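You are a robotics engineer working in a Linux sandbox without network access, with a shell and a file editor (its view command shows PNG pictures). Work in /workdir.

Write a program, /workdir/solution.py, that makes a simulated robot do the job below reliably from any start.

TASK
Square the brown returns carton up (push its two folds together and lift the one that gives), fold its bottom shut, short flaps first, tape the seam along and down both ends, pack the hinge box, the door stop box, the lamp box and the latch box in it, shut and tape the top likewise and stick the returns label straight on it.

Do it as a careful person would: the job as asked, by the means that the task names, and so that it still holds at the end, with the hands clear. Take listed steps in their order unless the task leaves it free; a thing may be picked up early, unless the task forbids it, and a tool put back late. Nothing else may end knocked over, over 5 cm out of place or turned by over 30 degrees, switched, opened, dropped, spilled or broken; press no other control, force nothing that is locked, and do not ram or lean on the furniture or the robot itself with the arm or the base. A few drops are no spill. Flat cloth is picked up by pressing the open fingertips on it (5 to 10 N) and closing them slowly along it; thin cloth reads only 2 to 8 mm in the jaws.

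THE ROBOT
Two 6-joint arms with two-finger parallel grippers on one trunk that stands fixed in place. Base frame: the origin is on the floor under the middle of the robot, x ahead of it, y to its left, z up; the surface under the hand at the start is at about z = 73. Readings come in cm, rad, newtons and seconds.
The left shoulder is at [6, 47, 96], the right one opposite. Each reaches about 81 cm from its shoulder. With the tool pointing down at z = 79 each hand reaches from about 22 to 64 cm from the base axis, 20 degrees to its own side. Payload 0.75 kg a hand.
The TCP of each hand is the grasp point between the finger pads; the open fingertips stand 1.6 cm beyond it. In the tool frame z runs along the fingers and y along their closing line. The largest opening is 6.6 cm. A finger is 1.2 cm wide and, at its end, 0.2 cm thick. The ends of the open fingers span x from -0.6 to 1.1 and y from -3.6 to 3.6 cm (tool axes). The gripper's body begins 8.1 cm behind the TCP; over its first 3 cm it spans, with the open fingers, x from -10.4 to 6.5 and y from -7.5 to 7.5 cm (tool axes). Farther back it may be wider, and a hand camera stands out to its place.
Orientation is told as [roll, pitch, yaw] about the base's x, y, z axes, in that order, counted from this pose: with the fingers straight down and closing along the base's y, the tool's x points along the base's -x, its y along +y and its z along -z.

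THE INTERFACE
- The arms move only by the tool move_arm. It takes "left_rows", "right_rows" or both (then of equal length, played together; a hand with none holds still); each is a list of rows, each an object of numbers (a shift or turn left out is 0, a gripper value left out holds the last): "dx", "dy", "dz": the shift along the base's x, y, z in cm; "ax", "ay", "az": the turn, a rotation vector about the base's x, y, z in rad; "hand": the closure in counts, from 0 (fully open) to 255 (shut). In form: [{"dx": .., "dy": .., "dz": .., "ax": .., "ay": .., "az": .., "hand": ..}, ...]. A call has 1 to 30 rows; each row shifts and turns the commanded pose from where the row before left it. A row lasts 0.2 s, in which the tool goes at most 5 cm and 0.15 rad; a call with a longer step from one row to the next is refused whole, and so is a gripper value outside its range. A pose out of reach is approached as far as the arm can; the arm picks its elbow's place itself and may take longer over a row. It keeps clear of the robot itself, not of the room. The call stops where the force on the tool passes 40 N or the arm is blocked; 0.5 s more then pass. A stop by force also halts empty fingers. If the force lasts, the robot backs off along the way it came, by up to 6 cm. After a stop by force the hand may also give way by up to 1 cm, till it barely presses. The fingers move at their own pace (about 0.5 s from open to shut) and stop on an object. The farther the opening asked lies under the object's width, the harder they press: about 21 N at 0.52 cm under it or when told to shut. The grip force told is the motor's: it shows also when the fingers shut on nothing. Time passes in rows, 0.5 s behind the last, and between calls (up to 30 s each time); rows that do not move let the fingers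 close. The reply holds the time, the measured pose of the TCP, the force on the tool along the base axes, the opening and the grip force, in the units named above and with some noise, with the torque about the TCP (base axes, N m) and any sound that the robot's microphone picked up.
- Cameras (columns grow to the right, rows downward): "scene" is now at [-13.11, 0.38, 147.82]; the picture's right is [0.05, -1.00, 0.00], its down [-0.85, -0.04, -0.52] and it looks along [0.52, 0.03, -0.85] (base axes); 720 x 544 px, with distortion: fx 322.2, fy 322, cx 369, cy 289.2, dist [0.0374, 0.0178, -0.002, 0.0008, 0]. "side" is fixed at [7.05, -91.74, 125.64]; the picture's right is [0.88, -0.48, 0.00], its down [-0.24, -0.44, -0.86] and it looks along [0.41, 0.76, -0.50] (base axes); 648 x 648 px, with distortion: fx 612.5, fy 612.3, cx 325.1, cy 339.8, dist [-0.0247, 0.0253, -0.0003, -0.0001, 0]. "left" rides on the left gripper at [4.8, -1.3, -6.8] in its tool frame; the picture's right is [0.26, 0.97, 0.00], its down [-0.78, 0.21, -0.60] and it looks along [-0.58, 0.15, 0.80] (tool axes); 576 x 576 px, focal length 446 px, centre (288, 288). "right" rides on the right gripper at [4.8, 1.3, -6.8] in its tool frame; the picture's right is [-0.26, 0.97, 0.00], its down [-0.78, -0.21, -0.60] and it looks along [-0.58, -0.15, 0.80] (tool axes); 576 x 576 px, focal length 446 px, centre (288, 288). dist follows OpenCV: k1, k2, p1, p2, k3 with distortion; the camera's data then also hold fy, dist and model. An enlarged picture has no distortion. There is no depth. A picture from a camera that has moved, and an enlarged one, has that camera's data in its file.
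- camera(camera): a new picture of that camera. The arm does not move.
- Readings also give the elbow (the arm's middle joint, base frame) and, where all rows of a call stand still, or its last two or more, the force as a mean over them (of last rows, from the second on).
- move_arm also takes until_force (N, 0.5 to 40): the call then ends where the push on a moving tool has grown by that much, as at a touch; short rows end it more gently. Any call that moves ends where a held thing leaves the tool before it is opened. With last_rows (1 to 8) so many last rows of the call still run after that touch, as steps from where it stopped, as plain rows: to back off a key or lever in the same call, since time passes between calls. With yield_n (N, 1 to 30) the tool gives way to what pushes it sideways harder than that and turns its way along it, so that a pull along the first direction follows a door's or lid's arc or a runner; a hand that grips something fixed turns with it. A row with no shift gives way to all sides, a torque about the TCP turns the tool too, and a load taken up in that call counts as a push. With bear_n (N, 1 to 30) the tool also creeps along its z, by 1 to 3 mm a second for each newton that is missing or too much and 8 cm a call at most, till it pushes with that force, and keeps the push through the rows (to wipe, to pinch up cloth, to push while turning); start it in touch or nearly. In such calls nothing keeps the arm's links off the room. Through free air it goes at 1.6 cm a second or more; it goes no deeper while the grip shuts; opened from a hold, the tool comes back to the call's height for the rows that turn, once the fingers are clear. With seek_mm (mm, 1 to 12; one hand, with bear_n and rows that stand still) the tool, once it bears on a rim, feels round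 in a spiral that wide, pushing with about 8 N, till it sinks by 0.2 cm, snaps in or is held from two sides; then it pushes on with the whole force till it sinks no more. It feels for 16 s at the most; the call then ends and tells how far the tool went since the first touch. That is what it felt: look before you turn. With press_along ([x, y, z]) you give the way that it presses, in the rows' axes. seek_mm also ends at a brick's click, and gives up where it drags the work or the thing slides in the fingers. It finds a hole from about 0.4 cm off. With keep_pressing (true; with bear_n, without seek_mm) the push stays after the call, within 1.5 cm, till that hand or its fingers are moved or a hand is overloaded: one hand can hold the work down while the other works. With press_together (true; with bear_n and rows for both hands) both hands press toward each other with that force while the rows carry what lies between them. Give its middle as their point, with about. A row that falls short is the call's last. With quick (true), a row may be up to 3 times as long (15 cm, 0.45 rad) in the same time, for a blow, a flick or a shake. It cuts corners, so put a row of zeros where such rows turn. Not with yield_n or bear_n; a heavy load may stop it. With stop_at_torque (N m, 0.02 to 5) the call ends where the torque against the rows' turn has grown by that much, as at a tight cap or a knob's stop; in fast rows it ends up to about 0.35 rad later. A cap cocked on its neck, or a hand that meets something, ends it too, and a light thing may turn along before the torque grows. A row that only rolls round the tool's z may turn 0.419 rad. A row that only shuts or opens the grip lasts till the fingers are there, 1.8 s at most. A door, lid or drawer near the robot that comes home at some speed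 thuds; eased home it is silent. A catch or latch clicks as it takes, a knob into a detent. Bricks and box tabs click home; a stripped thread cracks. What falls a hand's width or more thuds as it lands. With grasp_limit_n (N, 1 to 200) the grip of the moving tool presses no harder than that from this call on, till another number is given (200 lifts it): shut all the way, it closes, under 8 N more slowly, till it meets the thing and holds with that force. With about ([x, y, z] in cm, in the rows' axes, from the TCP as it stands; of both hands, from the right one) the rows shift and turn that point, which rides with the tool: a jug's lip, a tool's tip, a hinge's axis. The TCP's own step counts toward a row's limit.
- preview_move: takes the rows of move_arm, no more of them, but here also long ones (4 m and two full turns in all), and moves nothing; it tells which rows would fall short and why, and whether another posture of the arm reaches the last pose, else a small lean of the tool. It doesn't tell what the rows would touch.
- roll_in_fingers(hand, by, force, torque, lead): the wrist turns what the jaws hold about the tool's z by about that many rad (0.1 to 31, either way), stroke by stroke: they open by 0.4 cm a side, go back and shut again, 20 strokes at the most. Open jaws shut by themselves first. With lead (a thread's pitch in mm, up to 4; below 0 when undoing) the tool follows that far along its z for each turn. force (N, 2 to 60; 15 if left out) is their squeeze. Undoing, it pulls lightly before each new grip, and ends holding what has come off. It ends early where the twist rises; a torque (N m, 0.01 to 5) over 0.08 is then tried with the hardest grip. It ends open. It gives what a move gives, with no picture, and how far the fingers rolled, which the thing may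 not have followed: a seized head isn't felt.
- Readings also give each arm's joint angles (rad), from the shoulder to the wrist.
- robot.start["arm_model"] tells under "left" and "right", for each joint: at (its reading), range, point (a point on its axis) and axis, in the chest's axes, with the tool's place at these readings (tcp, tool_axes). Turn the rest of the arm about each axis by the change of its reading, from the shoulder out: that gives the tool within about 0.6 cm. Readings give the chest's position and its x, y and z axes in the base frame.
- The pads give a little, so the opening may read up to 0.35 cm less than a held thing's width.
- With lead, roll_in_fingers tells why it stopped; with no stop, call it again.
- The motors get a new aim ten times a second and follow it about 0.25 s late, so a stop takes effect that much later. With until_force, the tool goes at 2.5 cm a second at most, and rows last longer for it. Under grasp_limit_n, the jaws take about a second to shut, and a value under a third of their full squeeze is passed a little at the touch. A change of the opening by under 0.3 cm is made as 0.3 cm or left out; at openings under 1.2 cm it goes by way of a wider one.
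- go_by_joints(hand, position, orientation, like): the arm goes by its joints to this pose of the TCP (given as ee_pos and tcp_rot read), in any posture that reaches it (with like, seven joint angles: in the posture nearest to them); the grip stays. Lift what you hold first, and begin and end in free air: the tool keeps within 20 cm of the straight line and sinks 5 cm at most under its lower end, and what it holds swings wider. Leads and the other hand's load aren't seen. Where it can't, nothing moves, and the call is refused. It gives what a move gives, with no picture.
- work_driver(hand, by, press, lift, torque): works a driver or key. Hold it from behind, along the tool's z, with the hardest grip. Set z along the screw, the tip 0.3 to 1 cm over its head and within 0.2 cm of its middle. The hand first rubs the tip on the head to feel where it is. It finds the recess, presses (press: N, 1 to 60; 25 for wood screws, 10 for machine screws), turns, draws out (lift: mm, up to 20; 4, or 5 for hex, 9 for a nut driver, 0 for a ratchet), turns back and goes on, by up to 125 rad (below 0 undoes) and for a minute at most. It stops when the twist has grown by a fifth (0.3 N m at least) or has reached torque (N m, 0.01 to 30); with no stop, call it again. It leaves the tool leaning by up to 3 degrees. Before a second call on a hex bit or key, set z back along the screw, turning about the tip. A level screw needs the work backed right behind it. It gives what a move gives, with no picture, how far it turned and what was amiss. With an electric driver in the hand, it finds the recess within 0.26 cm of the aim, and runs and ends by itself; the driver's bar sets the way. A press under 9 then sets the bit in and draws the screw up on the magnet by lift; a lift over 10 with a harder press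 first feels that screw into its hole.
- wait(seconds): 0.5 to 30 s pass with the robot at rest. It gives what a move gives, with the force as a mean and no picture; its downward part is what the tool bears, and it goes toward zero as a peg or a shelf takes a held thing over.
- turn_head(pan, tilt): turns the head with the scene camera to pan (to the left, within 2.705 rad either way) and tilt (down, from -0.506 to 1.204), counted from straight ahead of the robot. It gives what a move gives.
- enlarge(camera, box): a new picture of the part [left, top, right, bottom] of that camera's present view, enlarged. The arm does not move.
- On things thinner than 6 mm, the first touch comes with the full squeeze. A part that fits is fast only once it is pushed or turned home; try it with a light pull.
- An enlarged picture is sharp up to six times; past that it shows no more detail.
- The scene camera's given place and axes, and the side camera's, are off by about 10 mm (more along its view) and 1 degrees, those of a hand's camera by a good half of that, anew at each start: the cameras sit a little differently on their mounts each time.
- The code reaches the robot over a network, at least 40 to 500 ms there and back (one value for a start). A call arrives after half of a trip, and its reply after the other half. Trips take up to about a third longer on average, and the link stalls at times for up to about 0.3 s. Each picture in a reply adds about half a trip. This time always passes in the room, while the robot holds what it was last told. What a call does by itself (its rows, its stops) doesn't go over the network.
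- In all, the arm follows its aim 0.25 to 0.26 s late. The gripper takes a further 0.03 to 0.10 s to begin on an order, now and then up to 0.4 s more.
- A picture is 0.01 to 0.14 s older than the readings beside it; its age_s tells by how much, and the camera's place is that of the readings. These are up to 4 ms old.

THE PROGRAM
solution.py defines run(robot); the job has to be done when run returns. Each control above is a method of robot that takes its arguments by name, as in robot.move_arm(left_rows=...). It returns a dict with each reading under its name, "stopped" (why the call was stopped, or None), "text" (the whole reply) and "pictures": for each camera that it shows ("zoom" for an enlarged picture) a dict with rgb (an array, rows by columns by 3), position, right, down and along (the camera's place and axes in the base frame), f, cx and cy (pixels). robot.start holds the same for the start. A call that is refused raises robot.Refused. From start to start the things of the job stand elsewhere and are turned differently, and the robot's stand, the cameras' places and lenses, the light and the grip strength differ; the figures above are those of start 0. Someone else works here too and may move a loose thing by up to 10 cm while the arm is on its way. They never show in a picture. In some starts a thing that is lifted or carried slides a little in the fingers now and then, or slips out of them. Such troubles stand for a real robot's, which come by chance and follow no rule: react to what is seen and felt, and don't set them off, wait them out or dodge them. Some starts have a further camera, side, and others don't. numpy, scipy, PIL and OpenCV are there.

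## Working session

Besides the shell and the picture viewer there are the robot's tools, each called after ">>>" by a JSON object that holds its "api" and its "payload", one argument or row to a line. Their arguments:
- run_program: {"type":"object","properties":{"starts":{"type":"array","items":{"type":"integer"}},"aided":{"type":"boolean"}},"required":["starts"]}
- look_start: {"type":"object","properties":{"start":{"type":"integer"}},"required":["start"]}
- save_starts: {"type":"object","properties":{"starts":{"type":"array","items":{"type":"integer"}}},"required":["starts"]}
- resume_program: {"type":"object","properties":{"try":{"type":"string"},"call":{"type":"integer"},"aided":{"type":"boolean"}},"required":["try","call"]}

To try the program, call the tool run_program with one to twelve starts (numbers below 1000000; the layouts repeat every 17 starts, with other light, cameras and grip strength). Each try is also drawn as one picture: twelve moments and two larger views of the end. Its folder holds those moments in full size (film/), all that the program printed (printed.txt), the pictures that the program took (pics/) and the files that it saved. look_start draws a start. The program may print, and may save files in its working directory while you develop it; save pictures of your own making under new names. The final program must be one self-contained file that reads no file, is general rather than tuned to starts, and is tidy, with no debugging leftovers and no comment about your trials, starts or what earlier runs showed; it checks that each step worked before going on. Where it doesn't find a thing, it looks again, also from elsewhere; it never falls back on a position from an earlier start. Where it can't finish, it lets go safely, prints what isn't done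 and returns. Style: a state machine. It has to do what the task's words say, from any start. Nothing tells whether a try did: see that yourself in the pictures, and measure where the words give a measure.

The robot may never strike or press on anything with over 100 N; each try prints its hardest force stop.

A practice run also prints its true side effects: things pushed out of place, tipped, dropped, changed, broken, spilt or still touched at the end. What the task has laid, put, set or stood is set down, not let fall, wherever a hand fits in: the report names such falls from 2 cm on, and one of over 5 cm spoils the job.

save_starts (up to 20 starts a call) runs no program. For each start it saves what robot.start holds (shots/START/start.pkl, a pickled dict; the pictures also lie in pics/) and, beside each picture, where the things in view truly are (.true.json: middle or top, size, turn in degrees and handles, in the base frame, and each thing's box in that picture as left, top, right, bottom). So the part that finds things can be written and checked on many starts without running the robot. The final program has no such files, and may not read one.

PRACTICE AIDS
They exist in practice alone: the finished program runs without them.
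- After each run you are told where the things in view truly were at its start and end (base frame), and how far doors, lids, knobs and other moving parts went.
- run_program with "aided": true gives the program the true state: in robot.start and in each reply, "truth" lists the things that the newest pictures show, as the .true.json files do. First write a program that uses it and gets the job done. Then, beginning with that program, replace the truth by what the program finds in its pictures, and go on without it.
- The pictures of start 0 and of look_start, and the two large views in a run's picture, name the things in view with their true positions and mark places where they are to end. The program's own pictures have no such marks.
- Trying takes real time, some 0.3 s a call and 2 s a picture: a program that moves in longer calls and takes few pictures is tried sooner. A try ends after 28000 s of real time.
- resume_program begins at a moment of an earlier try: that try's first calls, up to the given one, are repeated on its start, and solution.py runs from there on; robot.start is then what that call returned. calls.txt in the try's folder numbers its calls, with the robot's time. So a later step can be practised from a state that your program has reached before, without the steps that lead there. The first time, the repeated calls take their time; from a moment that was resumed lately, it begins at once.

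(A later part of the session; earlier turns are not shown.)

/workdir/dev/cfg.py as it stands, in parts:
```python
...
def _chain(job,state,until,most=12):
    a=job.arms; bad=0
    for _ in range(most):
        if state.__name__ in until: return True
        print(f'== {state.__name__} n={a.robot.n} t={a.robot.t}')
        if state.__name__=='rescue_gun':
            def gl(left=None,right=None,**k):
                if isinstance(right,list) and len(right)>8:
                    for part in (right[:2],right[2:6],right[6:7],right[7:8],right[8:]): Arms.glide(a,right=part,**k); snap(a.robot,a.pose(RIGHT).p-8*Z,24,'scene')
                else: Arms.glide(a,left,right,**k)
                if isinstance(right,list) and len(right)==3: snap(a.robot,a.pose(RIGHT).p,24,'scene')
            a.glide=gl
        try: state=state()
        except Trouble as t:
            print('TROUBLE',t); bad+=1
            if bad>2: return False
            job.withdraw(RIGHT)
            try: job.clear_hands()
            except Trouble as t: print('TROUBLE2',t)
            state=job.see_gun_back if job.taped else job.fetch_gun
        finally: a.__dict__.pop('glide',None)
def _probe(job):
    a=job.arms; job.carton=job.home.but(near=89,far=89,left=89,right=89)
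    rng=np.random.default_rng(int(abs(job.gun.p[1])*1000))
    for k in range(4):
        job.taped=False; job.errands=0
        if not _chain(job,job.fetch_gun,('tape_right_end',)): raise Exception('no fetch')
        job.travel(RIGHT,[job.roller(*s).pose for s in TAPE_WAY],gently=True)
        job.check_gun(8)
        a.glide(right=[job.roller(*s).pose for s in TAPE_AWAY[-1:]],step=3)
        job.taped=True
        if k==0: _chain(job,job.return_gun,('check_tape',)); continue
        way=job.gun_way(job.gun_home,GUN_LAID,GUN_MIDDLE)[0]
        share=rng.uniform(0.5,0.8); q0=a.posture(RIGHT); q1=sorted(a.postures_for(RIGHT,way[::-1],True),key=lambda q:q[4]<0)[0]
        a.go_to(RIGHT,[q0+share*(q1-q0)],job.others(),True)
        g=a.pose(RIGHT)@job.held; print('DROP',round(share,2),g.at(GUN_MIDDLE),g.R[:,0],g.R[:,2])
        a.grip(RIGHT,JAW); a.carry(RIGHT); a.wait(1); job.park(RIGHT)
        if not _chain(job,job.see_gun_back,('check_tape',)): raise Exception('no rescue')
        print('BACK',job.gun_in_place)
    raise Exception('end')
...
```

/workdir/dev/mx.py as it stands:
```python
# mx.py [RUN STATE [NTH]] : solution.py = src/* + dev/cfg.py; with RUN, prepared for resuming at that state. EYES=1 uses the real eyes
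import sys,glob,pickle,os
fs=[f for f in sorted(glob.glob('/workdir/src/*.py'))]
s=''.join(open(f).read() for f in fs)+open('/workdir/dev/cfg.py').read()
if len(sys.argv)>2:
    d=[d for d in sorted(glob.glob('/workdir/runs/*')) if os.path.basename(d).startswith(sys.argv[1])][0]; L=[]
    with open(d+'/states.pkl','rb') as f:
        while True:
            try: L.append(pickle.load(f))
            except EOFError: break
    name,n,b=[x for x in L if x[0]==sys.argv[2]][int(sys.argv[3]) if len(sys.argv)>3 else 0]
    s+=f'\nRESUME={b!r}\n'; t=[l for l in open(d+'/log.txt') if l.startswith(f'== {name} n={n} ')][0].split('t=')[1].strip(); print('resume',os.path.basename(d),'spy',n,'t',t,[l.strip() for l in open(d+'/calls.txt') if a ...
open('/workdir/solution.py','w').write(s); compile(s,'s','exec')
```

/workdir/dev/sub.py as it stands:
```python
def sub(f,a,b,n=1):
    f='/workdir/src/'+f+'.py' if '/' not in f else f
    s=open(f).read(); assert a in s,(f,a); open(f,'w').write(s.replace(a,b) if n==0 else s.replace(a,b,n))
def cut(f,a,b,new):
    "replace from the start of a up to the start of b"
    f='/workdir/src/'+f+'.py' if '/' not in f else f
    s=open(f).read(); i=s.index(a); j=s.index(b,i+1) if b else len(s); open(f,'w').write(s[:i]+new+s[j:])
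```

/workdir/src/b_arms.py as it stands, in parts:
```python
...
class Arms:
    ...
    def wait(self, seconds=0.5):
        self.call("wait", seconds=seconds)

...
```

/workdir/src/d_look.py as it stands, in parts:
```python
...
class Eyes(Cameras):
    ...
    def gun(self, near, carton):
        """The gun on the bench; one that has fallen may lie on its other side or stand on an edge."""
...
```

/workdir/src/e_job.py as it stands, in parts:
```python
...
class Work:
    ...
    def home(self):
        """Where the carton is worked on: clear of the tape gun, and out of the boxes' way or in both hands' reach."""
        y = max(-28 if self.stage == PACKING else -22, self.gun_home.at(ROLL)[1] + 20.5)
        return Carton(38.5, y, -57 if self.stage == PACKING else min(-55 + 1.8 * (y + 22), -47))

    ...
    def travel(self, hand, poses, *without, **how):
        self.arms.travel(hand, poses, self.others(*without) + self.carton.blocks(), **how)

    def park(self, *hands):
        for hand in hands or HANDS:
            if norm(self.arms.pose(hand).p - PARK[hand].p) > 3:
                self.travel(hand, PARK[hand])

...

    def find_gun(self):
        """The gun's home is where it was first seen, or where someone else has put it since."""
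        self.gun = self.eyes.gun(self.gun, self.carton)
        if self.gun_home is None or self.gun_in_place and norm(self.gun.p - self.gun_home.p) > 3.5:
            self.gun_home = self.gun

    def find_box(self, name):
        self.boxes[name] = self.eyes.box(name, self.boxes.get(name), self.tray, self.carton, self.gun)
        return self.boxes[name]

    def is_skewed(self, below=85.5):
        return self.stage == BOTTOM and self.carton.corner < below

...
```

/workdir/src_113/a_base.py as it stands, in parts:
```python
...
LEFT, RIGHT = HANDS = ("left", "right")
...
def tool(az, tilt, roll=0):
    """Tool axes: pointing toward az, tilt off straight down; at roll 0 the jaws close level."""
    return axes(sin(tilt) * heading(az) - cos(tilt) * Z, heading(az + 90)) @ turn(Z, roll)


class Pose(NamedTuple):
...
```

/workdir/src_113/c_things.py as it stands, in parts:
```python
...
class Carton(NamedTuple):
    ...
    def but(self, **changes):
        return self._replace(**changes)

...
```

View /workdir/v/a.png

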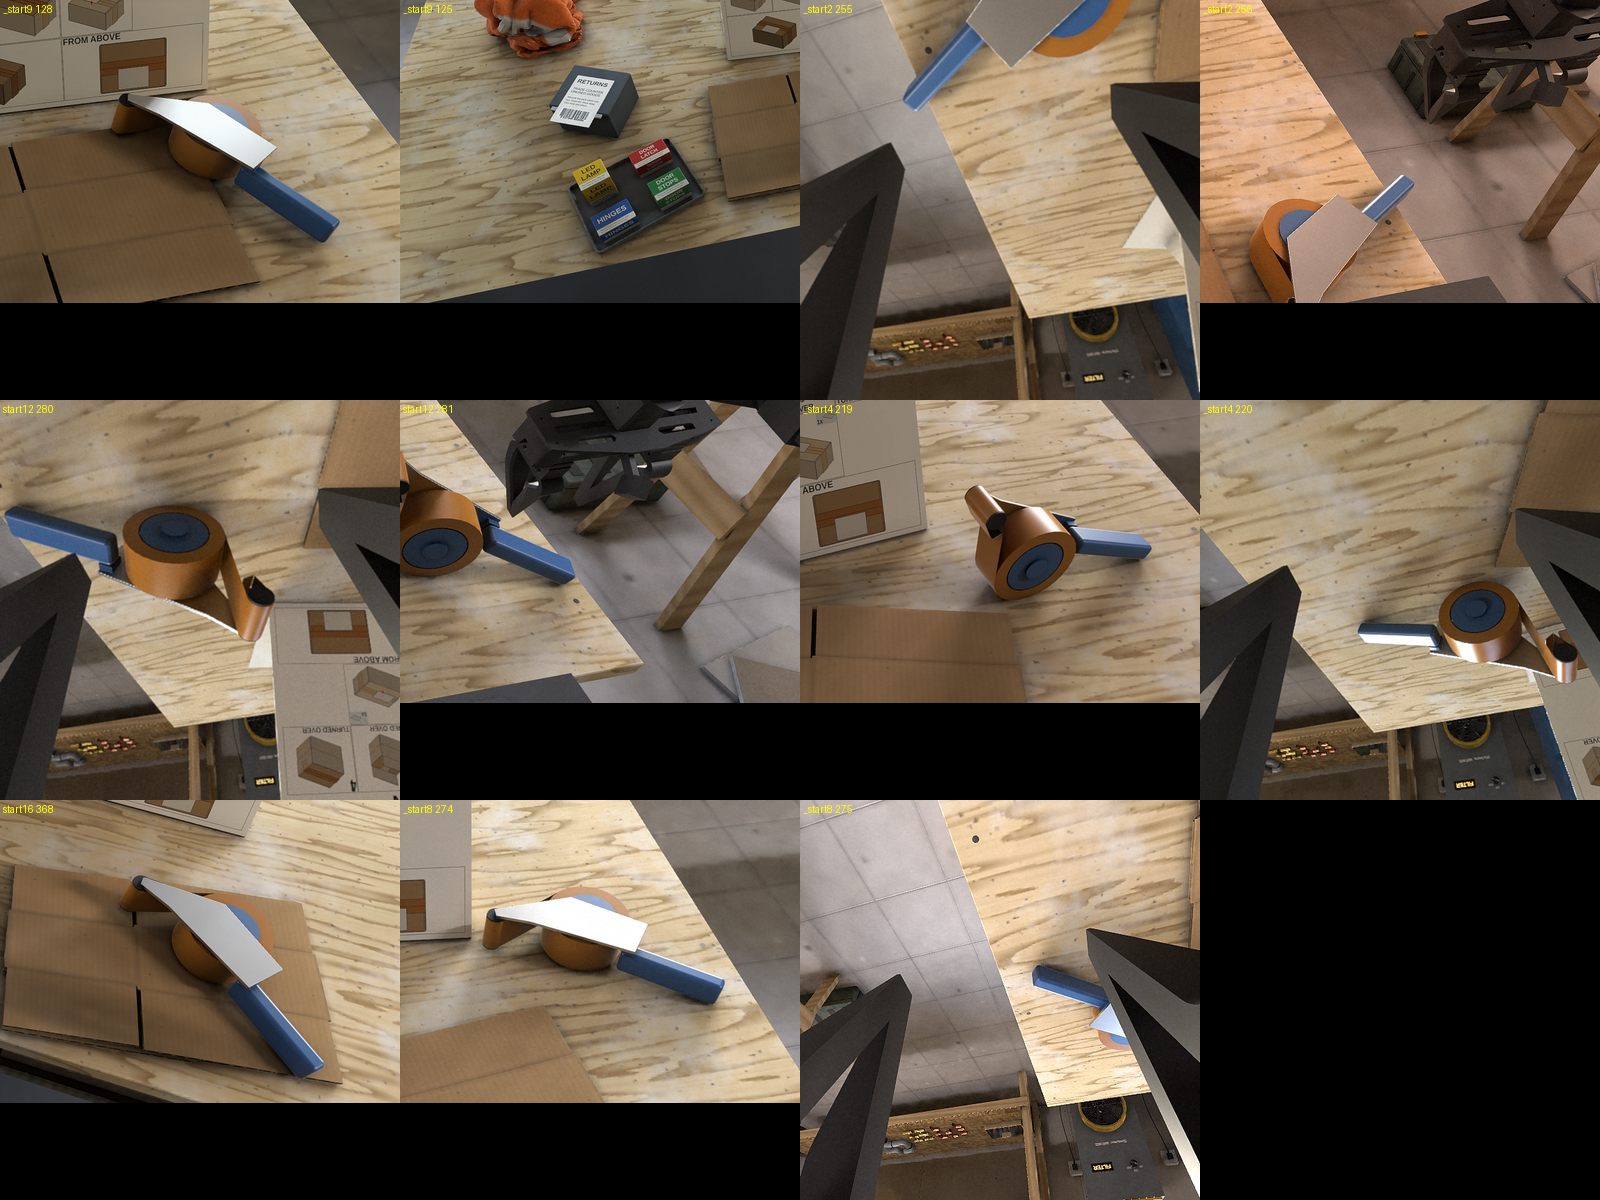

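```bash
cd /workdir; cat src/g_main.py; sed -n 1,56p src/e_job.py; sed -n 86,150p src/e_job.py
```

```text
MOST_VISITS, MOST_TROUBLES = 16, 24
LEFT_TO_DO = ("squaring the carton up and shutting and taping its bottom", "turning it over", "packing the boxes",
              "shutting and taping its top", "sticking the label on")


class Job(Opening, Shutting, Taping, Turning, Packing, Labelling):
    """The state machine: each state does one step, checks it and names the next state."""

    def survey(self):
        for hand in HANDS:
            self.arms.travel(hand, PARK[hand], UNSEEN)
        self.eyes.calibrate()
        return self.take_in

    def take_in(self):
        self.carton = self.eyes.find_flat_carton()
        self.find_things()
        self.board = board_block(self.gun)
        return self.drag_flat

    def find_things(self):
        self.find_gun()
        for name in BOXES:
            if name not in self.packed:
                self.find_box(name)
        self.tray = self.eyes.tray(self.tray or tray_under(self.boxes.values()))
        if not self.label_off:
            self.label = self.eyes.label(self.label, self.carton)

    def withdraw(self, hand):
        """Draws a hand a little way back from whatever it touches."""
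        arms, pose = self.arms, self.arms.pose(hand)
        arms.take_stock(hand)
        if 0.05 < arms.opening(hand) < 1 and not len(arms.load[hand]):
            arms.grip(hand, 3)
        space = Space(hand, arms.carried(hand), FURNITURE + self.others() + self.carton.blocks())
        away = unit(level(pose.p - self.carton.pose.p))
        starts = pose.back(4), pose.shifted(4 * Z), pose.shifted(3 * away), pose.shifted(-3 * away)
        ways = [[start, raised(hand, start, 8, arms.posture(hand))] for start in starts]

        def cramped(way):
            postures = follow(hand, arms.posture(hand), way)
            if postures is None or joint_room(postures).min() < -0.03:
                return np.inf
            return np.maximum(1 - space.gaps(postures)[1], 0).sum((1, 2)).mean()

        way = min(ways, key=cramped)
        if np.isfinite(cramped(way)) and space.room(arms.posture(hand)) < 3:
            arms.move(**{hand: way}, step=1, until_force=25)

    def clear_hands(self):
        """Puts down what the hands hold and takes them away."""
        arms = self.arms
        if self.gun is None and len(arms.load[RIGHT]) and arms.opening(RIGHT) > 1:
            self.park(LEFT)
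            self.put_gun_back()
        for hand in HANDS:
            if len(arms.load[hand]) and self.stage == PACKING and arms.opening(hand) > 2:
                self.put_box_back(hand)
            arms.carry(hand)
        self.park()

    def recover(self):
        """Frees the hands, and goes on from how things are seen to stand."""
        if self.board is None:
            return self.take_in if self.eyes.calibrated else self.survey
        self.withdraw(RIGHT)
        self.withdraw(LEFT)
        if self.label_off and len(self.arms.load[LEFT]):
            return self.lay_label
        self.clear_hands()
        rolls = (0,) if self.stage >= TOP else (0, 90, -90, 180)
        self.carton = self.eyes.carton_anyhow(self.carton, rolls, self.stage in (BOTTOM, TOP))
        if self.stage == PACKING and self.box_taken and abs(self.carton.roll) < 45:
            self.look_inside()
            self.park(RIGHT)
        self.find_things()
        return self.next_step()

    def next_step(self):
        carton = self.carton
        lying = abs(abs(carton.roll) - 90) < 45
        if self.stage == LABELLING:
            return self.press_label if self.label_off else self.peel_label
        if self.stage == PACKING and abs(carton.roll) > 135:
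            self.carton, self.stage = carton.turned_over(), TURNING
        elif self.stage == TURNING and lying:
            self.carton, self.stage = carton.turned_over(), PACKING
        elif self.stage == BOTTOM and not -45 < carton.roll < 135:
            self.carton = carton.turned_over()
        if self.stage == TURNING:
            return self.lay_on_side
        if lying:
            return self.set_upright if carton.corner > 55 else self.push_out if carton.corner > 10 else self.drag_flat
        if self.stage == PACKING:
            return self.pack
        if self.taped:
            return self.see_gun_back
        if min(carton.near, carton.far) > 35:
            return self.hold_long_flaps
        return self.hold_far_flap if carton.far > 35 else self.fold_short_flaps

    def step(self, state):
        try:
            return state()
        except self.mishaps as trouble:
            print(f"{state.__name__}: {trouble}")
            self.troubles += 1
            return self.recover

    def give_up(self):
        print("Not done:", "; ".join(LEFT_TO_DO[self.stage:]) + ".")
        try:
            if self.board is not None:
                self.withdraw(RIGHT)
                self.withdraw(LEFT)
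                self.clear_hands()
        except self.mishaps as trouble:
            print(f"The hands are not clear: {trouble}")


def run(robot):
    job, visits = Job(robot), Counter()
    state = job.survey
    while state:
        visits[state.__name__, job.stage] += 1
        if job.troubles > MOST_TROUBLES or max(visits.values()) > MOST_VISITS:
            return job.give_up()
        state = job.step(state)
    if not job.gun_in_place:
        print("Not done: putting the tape gun back.")


# ---------------------------------------------------------------- the job

FLAT = dict(roll=90, corner=2)
PINCH_X = 45.0
BOTTOM, TURNING, PACKING, TOP, LABELLING = range(5)


class Work:
    """What all steps share: the arms, the eyes, and what is known of the things."""

    def __init__(self, robot):
        self.arms = Arms(robot)
        self.eyes = Eyes(self.arms)
        self.mishaps = Trouble, robot.Refused, ValueError, IndexError, cv2.error
        self.carton = self.gun = self.gun_home = self.board = self.tray = self.label = None
        self.label_grasp = self.box_taken = None
        self.held = GUN_HELD.inverse()
        self.boxes, self.packed = {}, []
        self.stage, self.troubles, self.errands = BOTTOM, 0, 0
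        self.squeeze, self.overbend, self.spread, self.lean, self.bearing = 20, 129, 15, 3.5, 0
        self.gun_in_place, self.taped, self.label_off = True, False, False

    @property
    def home(self):
        """Where the carton is worked on: clear of the tape gun, and out of the boxes' way or in both hands' reach."""
        y = max(-28 if self.stage == PACKING else -22, self.gun_home.at(ROLL)[1] + 20.5)
        return Carton(38.5, y, -57 if self.stage == PACKING else min(-55 + 1.8 * (y + 22), -47))

    @property
    def at_open_end(self):
        """The state that works on the standing carton while its flaps are up."""
        return self.pack if self.stage == PACKING else self.fold_short_flaps

    def others(self, *without):
        """The blocks of everything on the bench but the carton."""
        blocks = [box for name, box in self.boxes.items() if name not in without]
        blocks += [standing(self.tray, TRAY)] + [self.board] * ("board" not in without)
        blocks += feeder_blocks(self.label)[:1 if "label" in without else 2]
        return blocks + ([] if self.gun is None or "gun" in without else gun_blocks(self.gun))

    def travel(self, hand, poses, *without, **how):
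        self.arms.travel(hand, poses, self.others(*without) + self.carton.blocks(), **how)

    def park(self, *hands):
        for hand in hands or HANDS:
            if norm(self.arms.pose(hand).p - PARK[hand].p) > 3:
                self.travel(hand, PARK[hand])

    def look(self, **doubts):
        if self.taped or self.stage in (TURNING, LABELLING):
            doubts.update(flaps=0, corner=1)
        self.carton = self.eyes.carton(self.carton, **doubts)
        return self.carton

            raise Trouble(f"there is no room to {what}")
        return choice

    def shove(self, goal):
        """Pushes the standing carton toward a place, with the fingertips on one of its walls."""
        arms, now, others = self.arms, self.carton, self.others()

        def fingers(way, side, along, hand, skew, tilt):
            walls = [c.wall(side) for c in way]
            poses = [tip(w.at((along, 1.5, 0.6)), tool(azimuth(-w.R[:, 2]) + skew, tilt)) for w in walls]
            return [poses[0].shifted(3 * walls[0].R[:, 2])] + poses

        def room(option):
            poses, hand = fingers(*option), option[3]
            return min(arms.room(hand, poses, others, 0), arms.room(hand, poses[:1], now.blocks(), 0),
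                       gap_between(outline(option[0][-1].blocks()), others))

        def cost(option):
            end = option[0][-1]
            return 0.5 * np.hypot(end.x - goal.x, end.y - goal.y) + 0.17 * abs(end.yaw - goal.yaw) + abs(option[4]) / 90

        pushes = [(now.pushed(side, along, distance), side, along) for side in range(4)
                  for along in np.linspace(-0.4, 0.4, 9) * SPAN[side] for distance in (2, 4, 6, 8, 10, 12)]
        option = self.best("push the carton", [(*push, *how) for push in pushes for how in
                                               itertools.product(HANDS[::-1], (0, 40, -40), (35, 55))], room, cost, 1.5)
        poses, hand = fingers(*option), option[3]
        arms.grip(hand, 0)
        self.travel(hand, poses)
        self.unmoved()
        arms.glide(**{hand: poses[1:]}, step=1)
        arms.glide(**{hand: poses[-1].back(4)})
        self.carton = option[0][-1]
        self.park(hand)


class Opening(Work):
    """From the flat carton to a square tube that stands with its bottom flaps up."""

    def fold_poses(self, carton):
        """The left fingertips as a stop at the left fold, and the right ones beside the right fold."""
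        middle = level(carton.pose.p, BENCH) - 2 * carton.m
        return (tip(middle - 21.4 * carton.e, tool(carton.yaw + 10, 28, 90)),
                tip(middle + 22.1 * carton.e + 0.2 * Z, tool(carton.yaw + 180, 9, 180)))

    def opening_room(self, carton):
        stop, pusher = self.fold_poses(carton)
        others = self.others("board")
        return min(self.arms.room(LEFT, [stop.shifted(2 * carton.e), stop], others, 0),
                   self.arms.room(RIGHT, [pusher], others), gap_between(outline(carton.blocks()), others))

    def drag_poses(self, carton):
        """Fingertips on the flat carton: the left ones near its left corner, the right ones beyond its middle."""
        middle = level(carton.pose.p, BENCH + 1.0)
        return {LEFT: tip(middle - 16 * carton.e - 9 * carton.m, tool(carton.yaw + 25, 12)),
                RIGHT: tip(middle + 3 * carton.e, tool(carton.yaw + 120, 4))}

    def drag_flat(self):
        """Draws the flat carton to where both hands get at its folds; it takes two hands to turn it."""
        arms, now = self.arms, self.look(place=5, yaw=10)
        start, others = self.drag_poses(now), self.others()

        def room(place):
            left = [start[LEFT], self.drag_poses(place)[LEFT]]
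            return min(self.opening_room(place), np.inf if place.yaw == now.yaw else arms.room(LEFT, left, others, 0))
```

```bash
cd /workdir; grep -n "^PARK\|^UNSEEN\|^FURNITURE" -A2 src/*.py | head; sed -n '/def put_gun_back/,/def return_gun/p' src/e_job.py; sed -n '/    def travel(self, hand, poses, blocks/,/^    def [a-z_]*(self, hand, pos[e]/p' src/b_arms.py | head -90; cat dev/sub.py
```

```text
src/a_base.py:249:FURNITURE = [block((60, 0, BENCH - 10), (120, 240, 20)), block((-3, 0, 73.3), (40, 124, 20))]
src/a_base.py-250-
src/a_base.py-251-
--
src/c_views.py:6:PARK = {LEFT: Pose(np.array([27, 50, 101.0]), tool(0, 10)), RIGHT: Pose(np.array([27, -54, 101.0]), tool(0, 10))}
src/c_views.py-7-SURVEY_POSTURES = {
src/c_views.py-8-    LEFT: ((0.9, 0.5, 1.3, -0.1, 1.2, -0.6), (1.3, 0.4, 1.9, -1.4, 0.8, -0.8), (0.8, 0.8, 0.8, 0, 1.5, 0.9),
--
src/c_views.py:12:UNSEEN = [block((45, 0, 78), (60, 160, 10)), block((68, -20, 90), (14, 70, 40))]
src/c_views.py-13-
    def put_gun_back(self):
        arms = self.arms
        way = self.gun_way(self.gun_home, GUN_LAID, GUN_MIDDLE)[0]
        lying = way[1] @ GUN_LAID.inverse()
        self.travel(RIGHT, way[::-1], gently=True, bent=True)
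        self.check_gun(6)
        off = level(lying.at(ROLL) - (way[1] @ self.held).at(ROLL))
        away, laid, *above = (pose.shifted(off) for pose in way)
        arms.reach(right=above[1], step=1.5)
        arms.glide(right=[above[0], Push(laid, -GUN_WEIGHT * Z)], step=0.5)
        arms.carry(RIGHT)
        arms.grip(RIGHT, JAW)
        self.gun, self.held = lying, GUN_HELD.inverse()
        arms.glide(right=away)
        self.park(RIGHT)

    def return_gun(self):
    def travel(self, hand, poses, blocks, gently=False, bent=False):
        """Takes a hand round the blocks to the first pose, in a posture that suits the later ones."""
        poses = [poses] if isinstance(poses, Pose) else poses
        goals = sorted(self.postures_for(hand, poses, gently), key=lambda q: bent and q[4] < 0)
        if not goals:
            raise Trouble(f"the {hand} arm has no posture for {poses[0].p.round()}")
        self.go_to(hand, goals, blocks, gently)

    def go_to(self, hand, goals, blocks, gently=False):
        space = Space(hand, self.carried(hand), FURNITURE + list(blocks), self.balls(LEFT if hand == RIGHT else RIGHT))
        self.bias[hand] = np.zeros(3)
        for goal, margin in itertools.product(goals, (2.5, 1.2, 4)):
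            path = space.path(self.posture(hand), goal, self.rng, margin)
            try:
                if path is not None:
                    return self.pass_through(hand, path, gently)
            except Refusal:
                continue
        raise Trouble(f"the {hand} arm has no free way to {forward(hand, goal).p.round()}")

    def pass_through(self, hand, path, gently):
        for start, end in zip([self.posture(hand)] + path, path):
            way = np.linspace(start, end, int(abs(end - start).max() / 0.1) + 2)
            if gently and abs(way[:, 4]).min() > 0.2:
                self.glide(**{hand: [forward(hand, q) for q in way[1:]]}, step=4, twist=0.12)
                continue
            stops = np.linspace(start, end, int(abs(end - start).max() / (0.6 if gently else 1.3)) + 2)[1:-1]
            for q in [*stops[abs(stops[:, 4]) > 0.25], end]:
                self.swing(hand, q)

    def swing(self, hand, q):
        drift, goal = np.clip((q - self.posture(hand)) / 0.02, -1, 1), Push(forward(hand, q))
        command = np.clip(self.commanded(hand, q, drift, goal), LOWEST, HIGHEST)
        aim = self.as_read(hand, command)
        stop = self.call("go_by_joints", hand=hand, position=aim.p.tolist(), like=np.insert(command, 2, 0).tolist(),
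                         orientation=Rotation.from_matrix(aim.R @ DOWN).as_euler("xyz").tolist())
        self.aim[hand], self.goal[hand], self.drift[hand] = aim, goal, drift
        if stop:
            self.take_stock(hand)
            raise Trouble(f"the {hand} arm was stopped on its way: {stop}")

    def middle(self):
        return (self.pose(LEFT).p + self.pose(RIGHT).p) / 2

    def carry_between(self, frames, force):
        """Both hands press toward each other while the point between them moves as the frames do."""
        frames, rest = frames[:31], frames[30:]
        about, rows = (self.read_pose(LEFT).p + self.read_pose(RIGHT).p) / 2, {}
        for hand in HANDS:
            held, postures = frames[0].inverse() @ self.pose(hand), [self.posture(hand)]
            for frame in frames[1:]:
                postures.append(nearest_posture(hand, frame @ held, postures[-1]))
                if postures[-1] is None:
                    raise Trouble(f"the {hand} arm can't follow the carry")
            read = [self.as_read(hand, q - self.offset[hand]) for q in postures]
            point = read[0].local(about)
            rows[hand] = [row(np.r_[b.at(point) - a.at(point), log(b.R @ a.R.T)]) for a, b in zip(read, read[1:])]
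        stop = self.call("move_arm", left_rows=rows[LEFT], right_rows=rows[RIGHT], bear_n=force, press_together=True,
                         about=(about - self.read_pose(RIGHT).p).tolist())
        for hand in HANDS:
            self.take_stock(hand)
        if stop:
            raise Trouble(f"the carry ended early: {stop}")
        if len(rest) > 1:
            self.carry_between(rest, force)


def closure(opening):
    return int(np.clip(255 * (1 - opening / JAW), 0, 255))


def row(values, opening=None):
    out = dict(zip(("dx", "dy", "dz", "ax", "ay", "az"), map(float, values)))
    return out if opening is None else {**out, "hand": closure(opening)}
def sub(f,a,b,n=1):
    f='/workdir/src/'+f+'.py' if '/' not in f else f
    s=open(f).read(); assert a in s,(f,a); open(f,'w').write(s.replace(a,b) if n==0 else s.replace(a,b,n))
def cut(f,a,b,new):
    "replace from the start of a up to the start of b"
    f='/workdir/src/'+f+'.py' if '/' not in f else f
    s=open(f).read(); i=s.index(a); j=s.index(b,i+1) if b else len(s); open(f,'w').write(s[:i]+new+s[j:])
```

```bash
cd /workdir; cat > /tmp/p.py <<'E'
exec(open('/workdir/dev/sub.py').read())
cut('e_job','    def find_gun(self):','        if self.gun_home is None or','''    def find_gun(self):
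        """The gun's home is where it was first seen, or where someone else has put it since."""
        near = self.gun or self.gun_home
        try:
            self.gun = self.eyes.gun(near, self.carton)
        except Trouble:
            if self.board is None:
                raise
            self.travel(RIGHT, BEHIND_CARTON)
            self.gun = self.eyes.gun(near, self.carton)
            self.park(RIGHT)
''')
sub('e_job','PINCH_X = 45.0\n','PINCH_X = 45.0\nBEHIND_CARTON = Pose(np.array([46, -48, 106.0]), tool(50, 0))\n')
E
python3 /tmp/p.py; python3 dev/names.py
python3 - <<'E'
s=open('/workdir/dev/cfg.py').read()
s=s.replace("a=job.arms; job.carton=job.home.but(near=89,far=89,left=89,right=89)\n","a=job.arms; flat=job.carton\n")
s=s.replace("    for k in range(4):\n        job.taped=False; job.errands=0\n","    for k in range(1,4):\n        job.taped=False; job.errands=0; job.carton=job.home.but(near=89,far=89,left=89,right=89)\n")
s=s.replace("a.wait(1); job.park(RIGHT)\n","a.wait(1); job.park(RIGHT); job.carton=flat\n")
s=s.replace("if bad>2: return False","if bad>1: return False")
open('/workdir/dev/cfg.py','w').write(s)
E
tail -22 dev/cfg.py; python3 dev/mx.py
```

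```text
undefined set() {'_replace'}
unused ['run']
long [] 2841
            state=job.see_gun_back if job.taped else job.fetch_gun
        finally: a.__dict__.pop('glide',None)
def _probe(job):
    a=job.arms; flat=job.carton
    rng=np.random.default_rng(int(abs(job.gun.p[1])*1000))
    for k in range(1,4):
        job.taped=False; job.errands=0; job.carton=job.home.but(near=89,far=89,left=89,right=89)
        if not _chain(job,job.fetch_gun,('tape_right_end',)): raise Exception('no fetch')
        job.travel(RIGHT,[job.roller(*s).pose for s in TAPE_WAY],gently=True)
        job.check_gun(8)
        a.glide(right=[job.roller(*s).pose for s in TAPE_AWAY[-1:]],step=3)
        job.taped=True
        if k==0: _chain(job,job.return_gun,('check_tape',)); continue
        way=job.gun_way(job.gun_home,GUN_LAID,GUN_MIDDLE)[0]
        share=rng.uniform(0.5,0.8); q0=a.posture(RIGHT); q1=sorted(a.postures_for(RIGHT,way[::-1],True),key=lambda q:q[4]<0)[0]
        a.go_to(RIGHT,[q0+share*(q1-q0)],job.others(),True)
        g=a.pose(RIGHT)@job.held; print('DROP',round(share,2),g.at(GUN_MIDDLE),g.R[:,0],g.R[:,2])
        a.grip(RIGHT,JAW); a.carry(RIGHT); a.wait(1); job.park(RIGHT); job.carton=flat
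        if not _chain(job,job.see_gun_back,('check_tape',)): raise Exception('no rescue')
        print('BACK',job.gun_in_place)
    raise Exception('end')
HOOK={'drag_flat':_probe}
```

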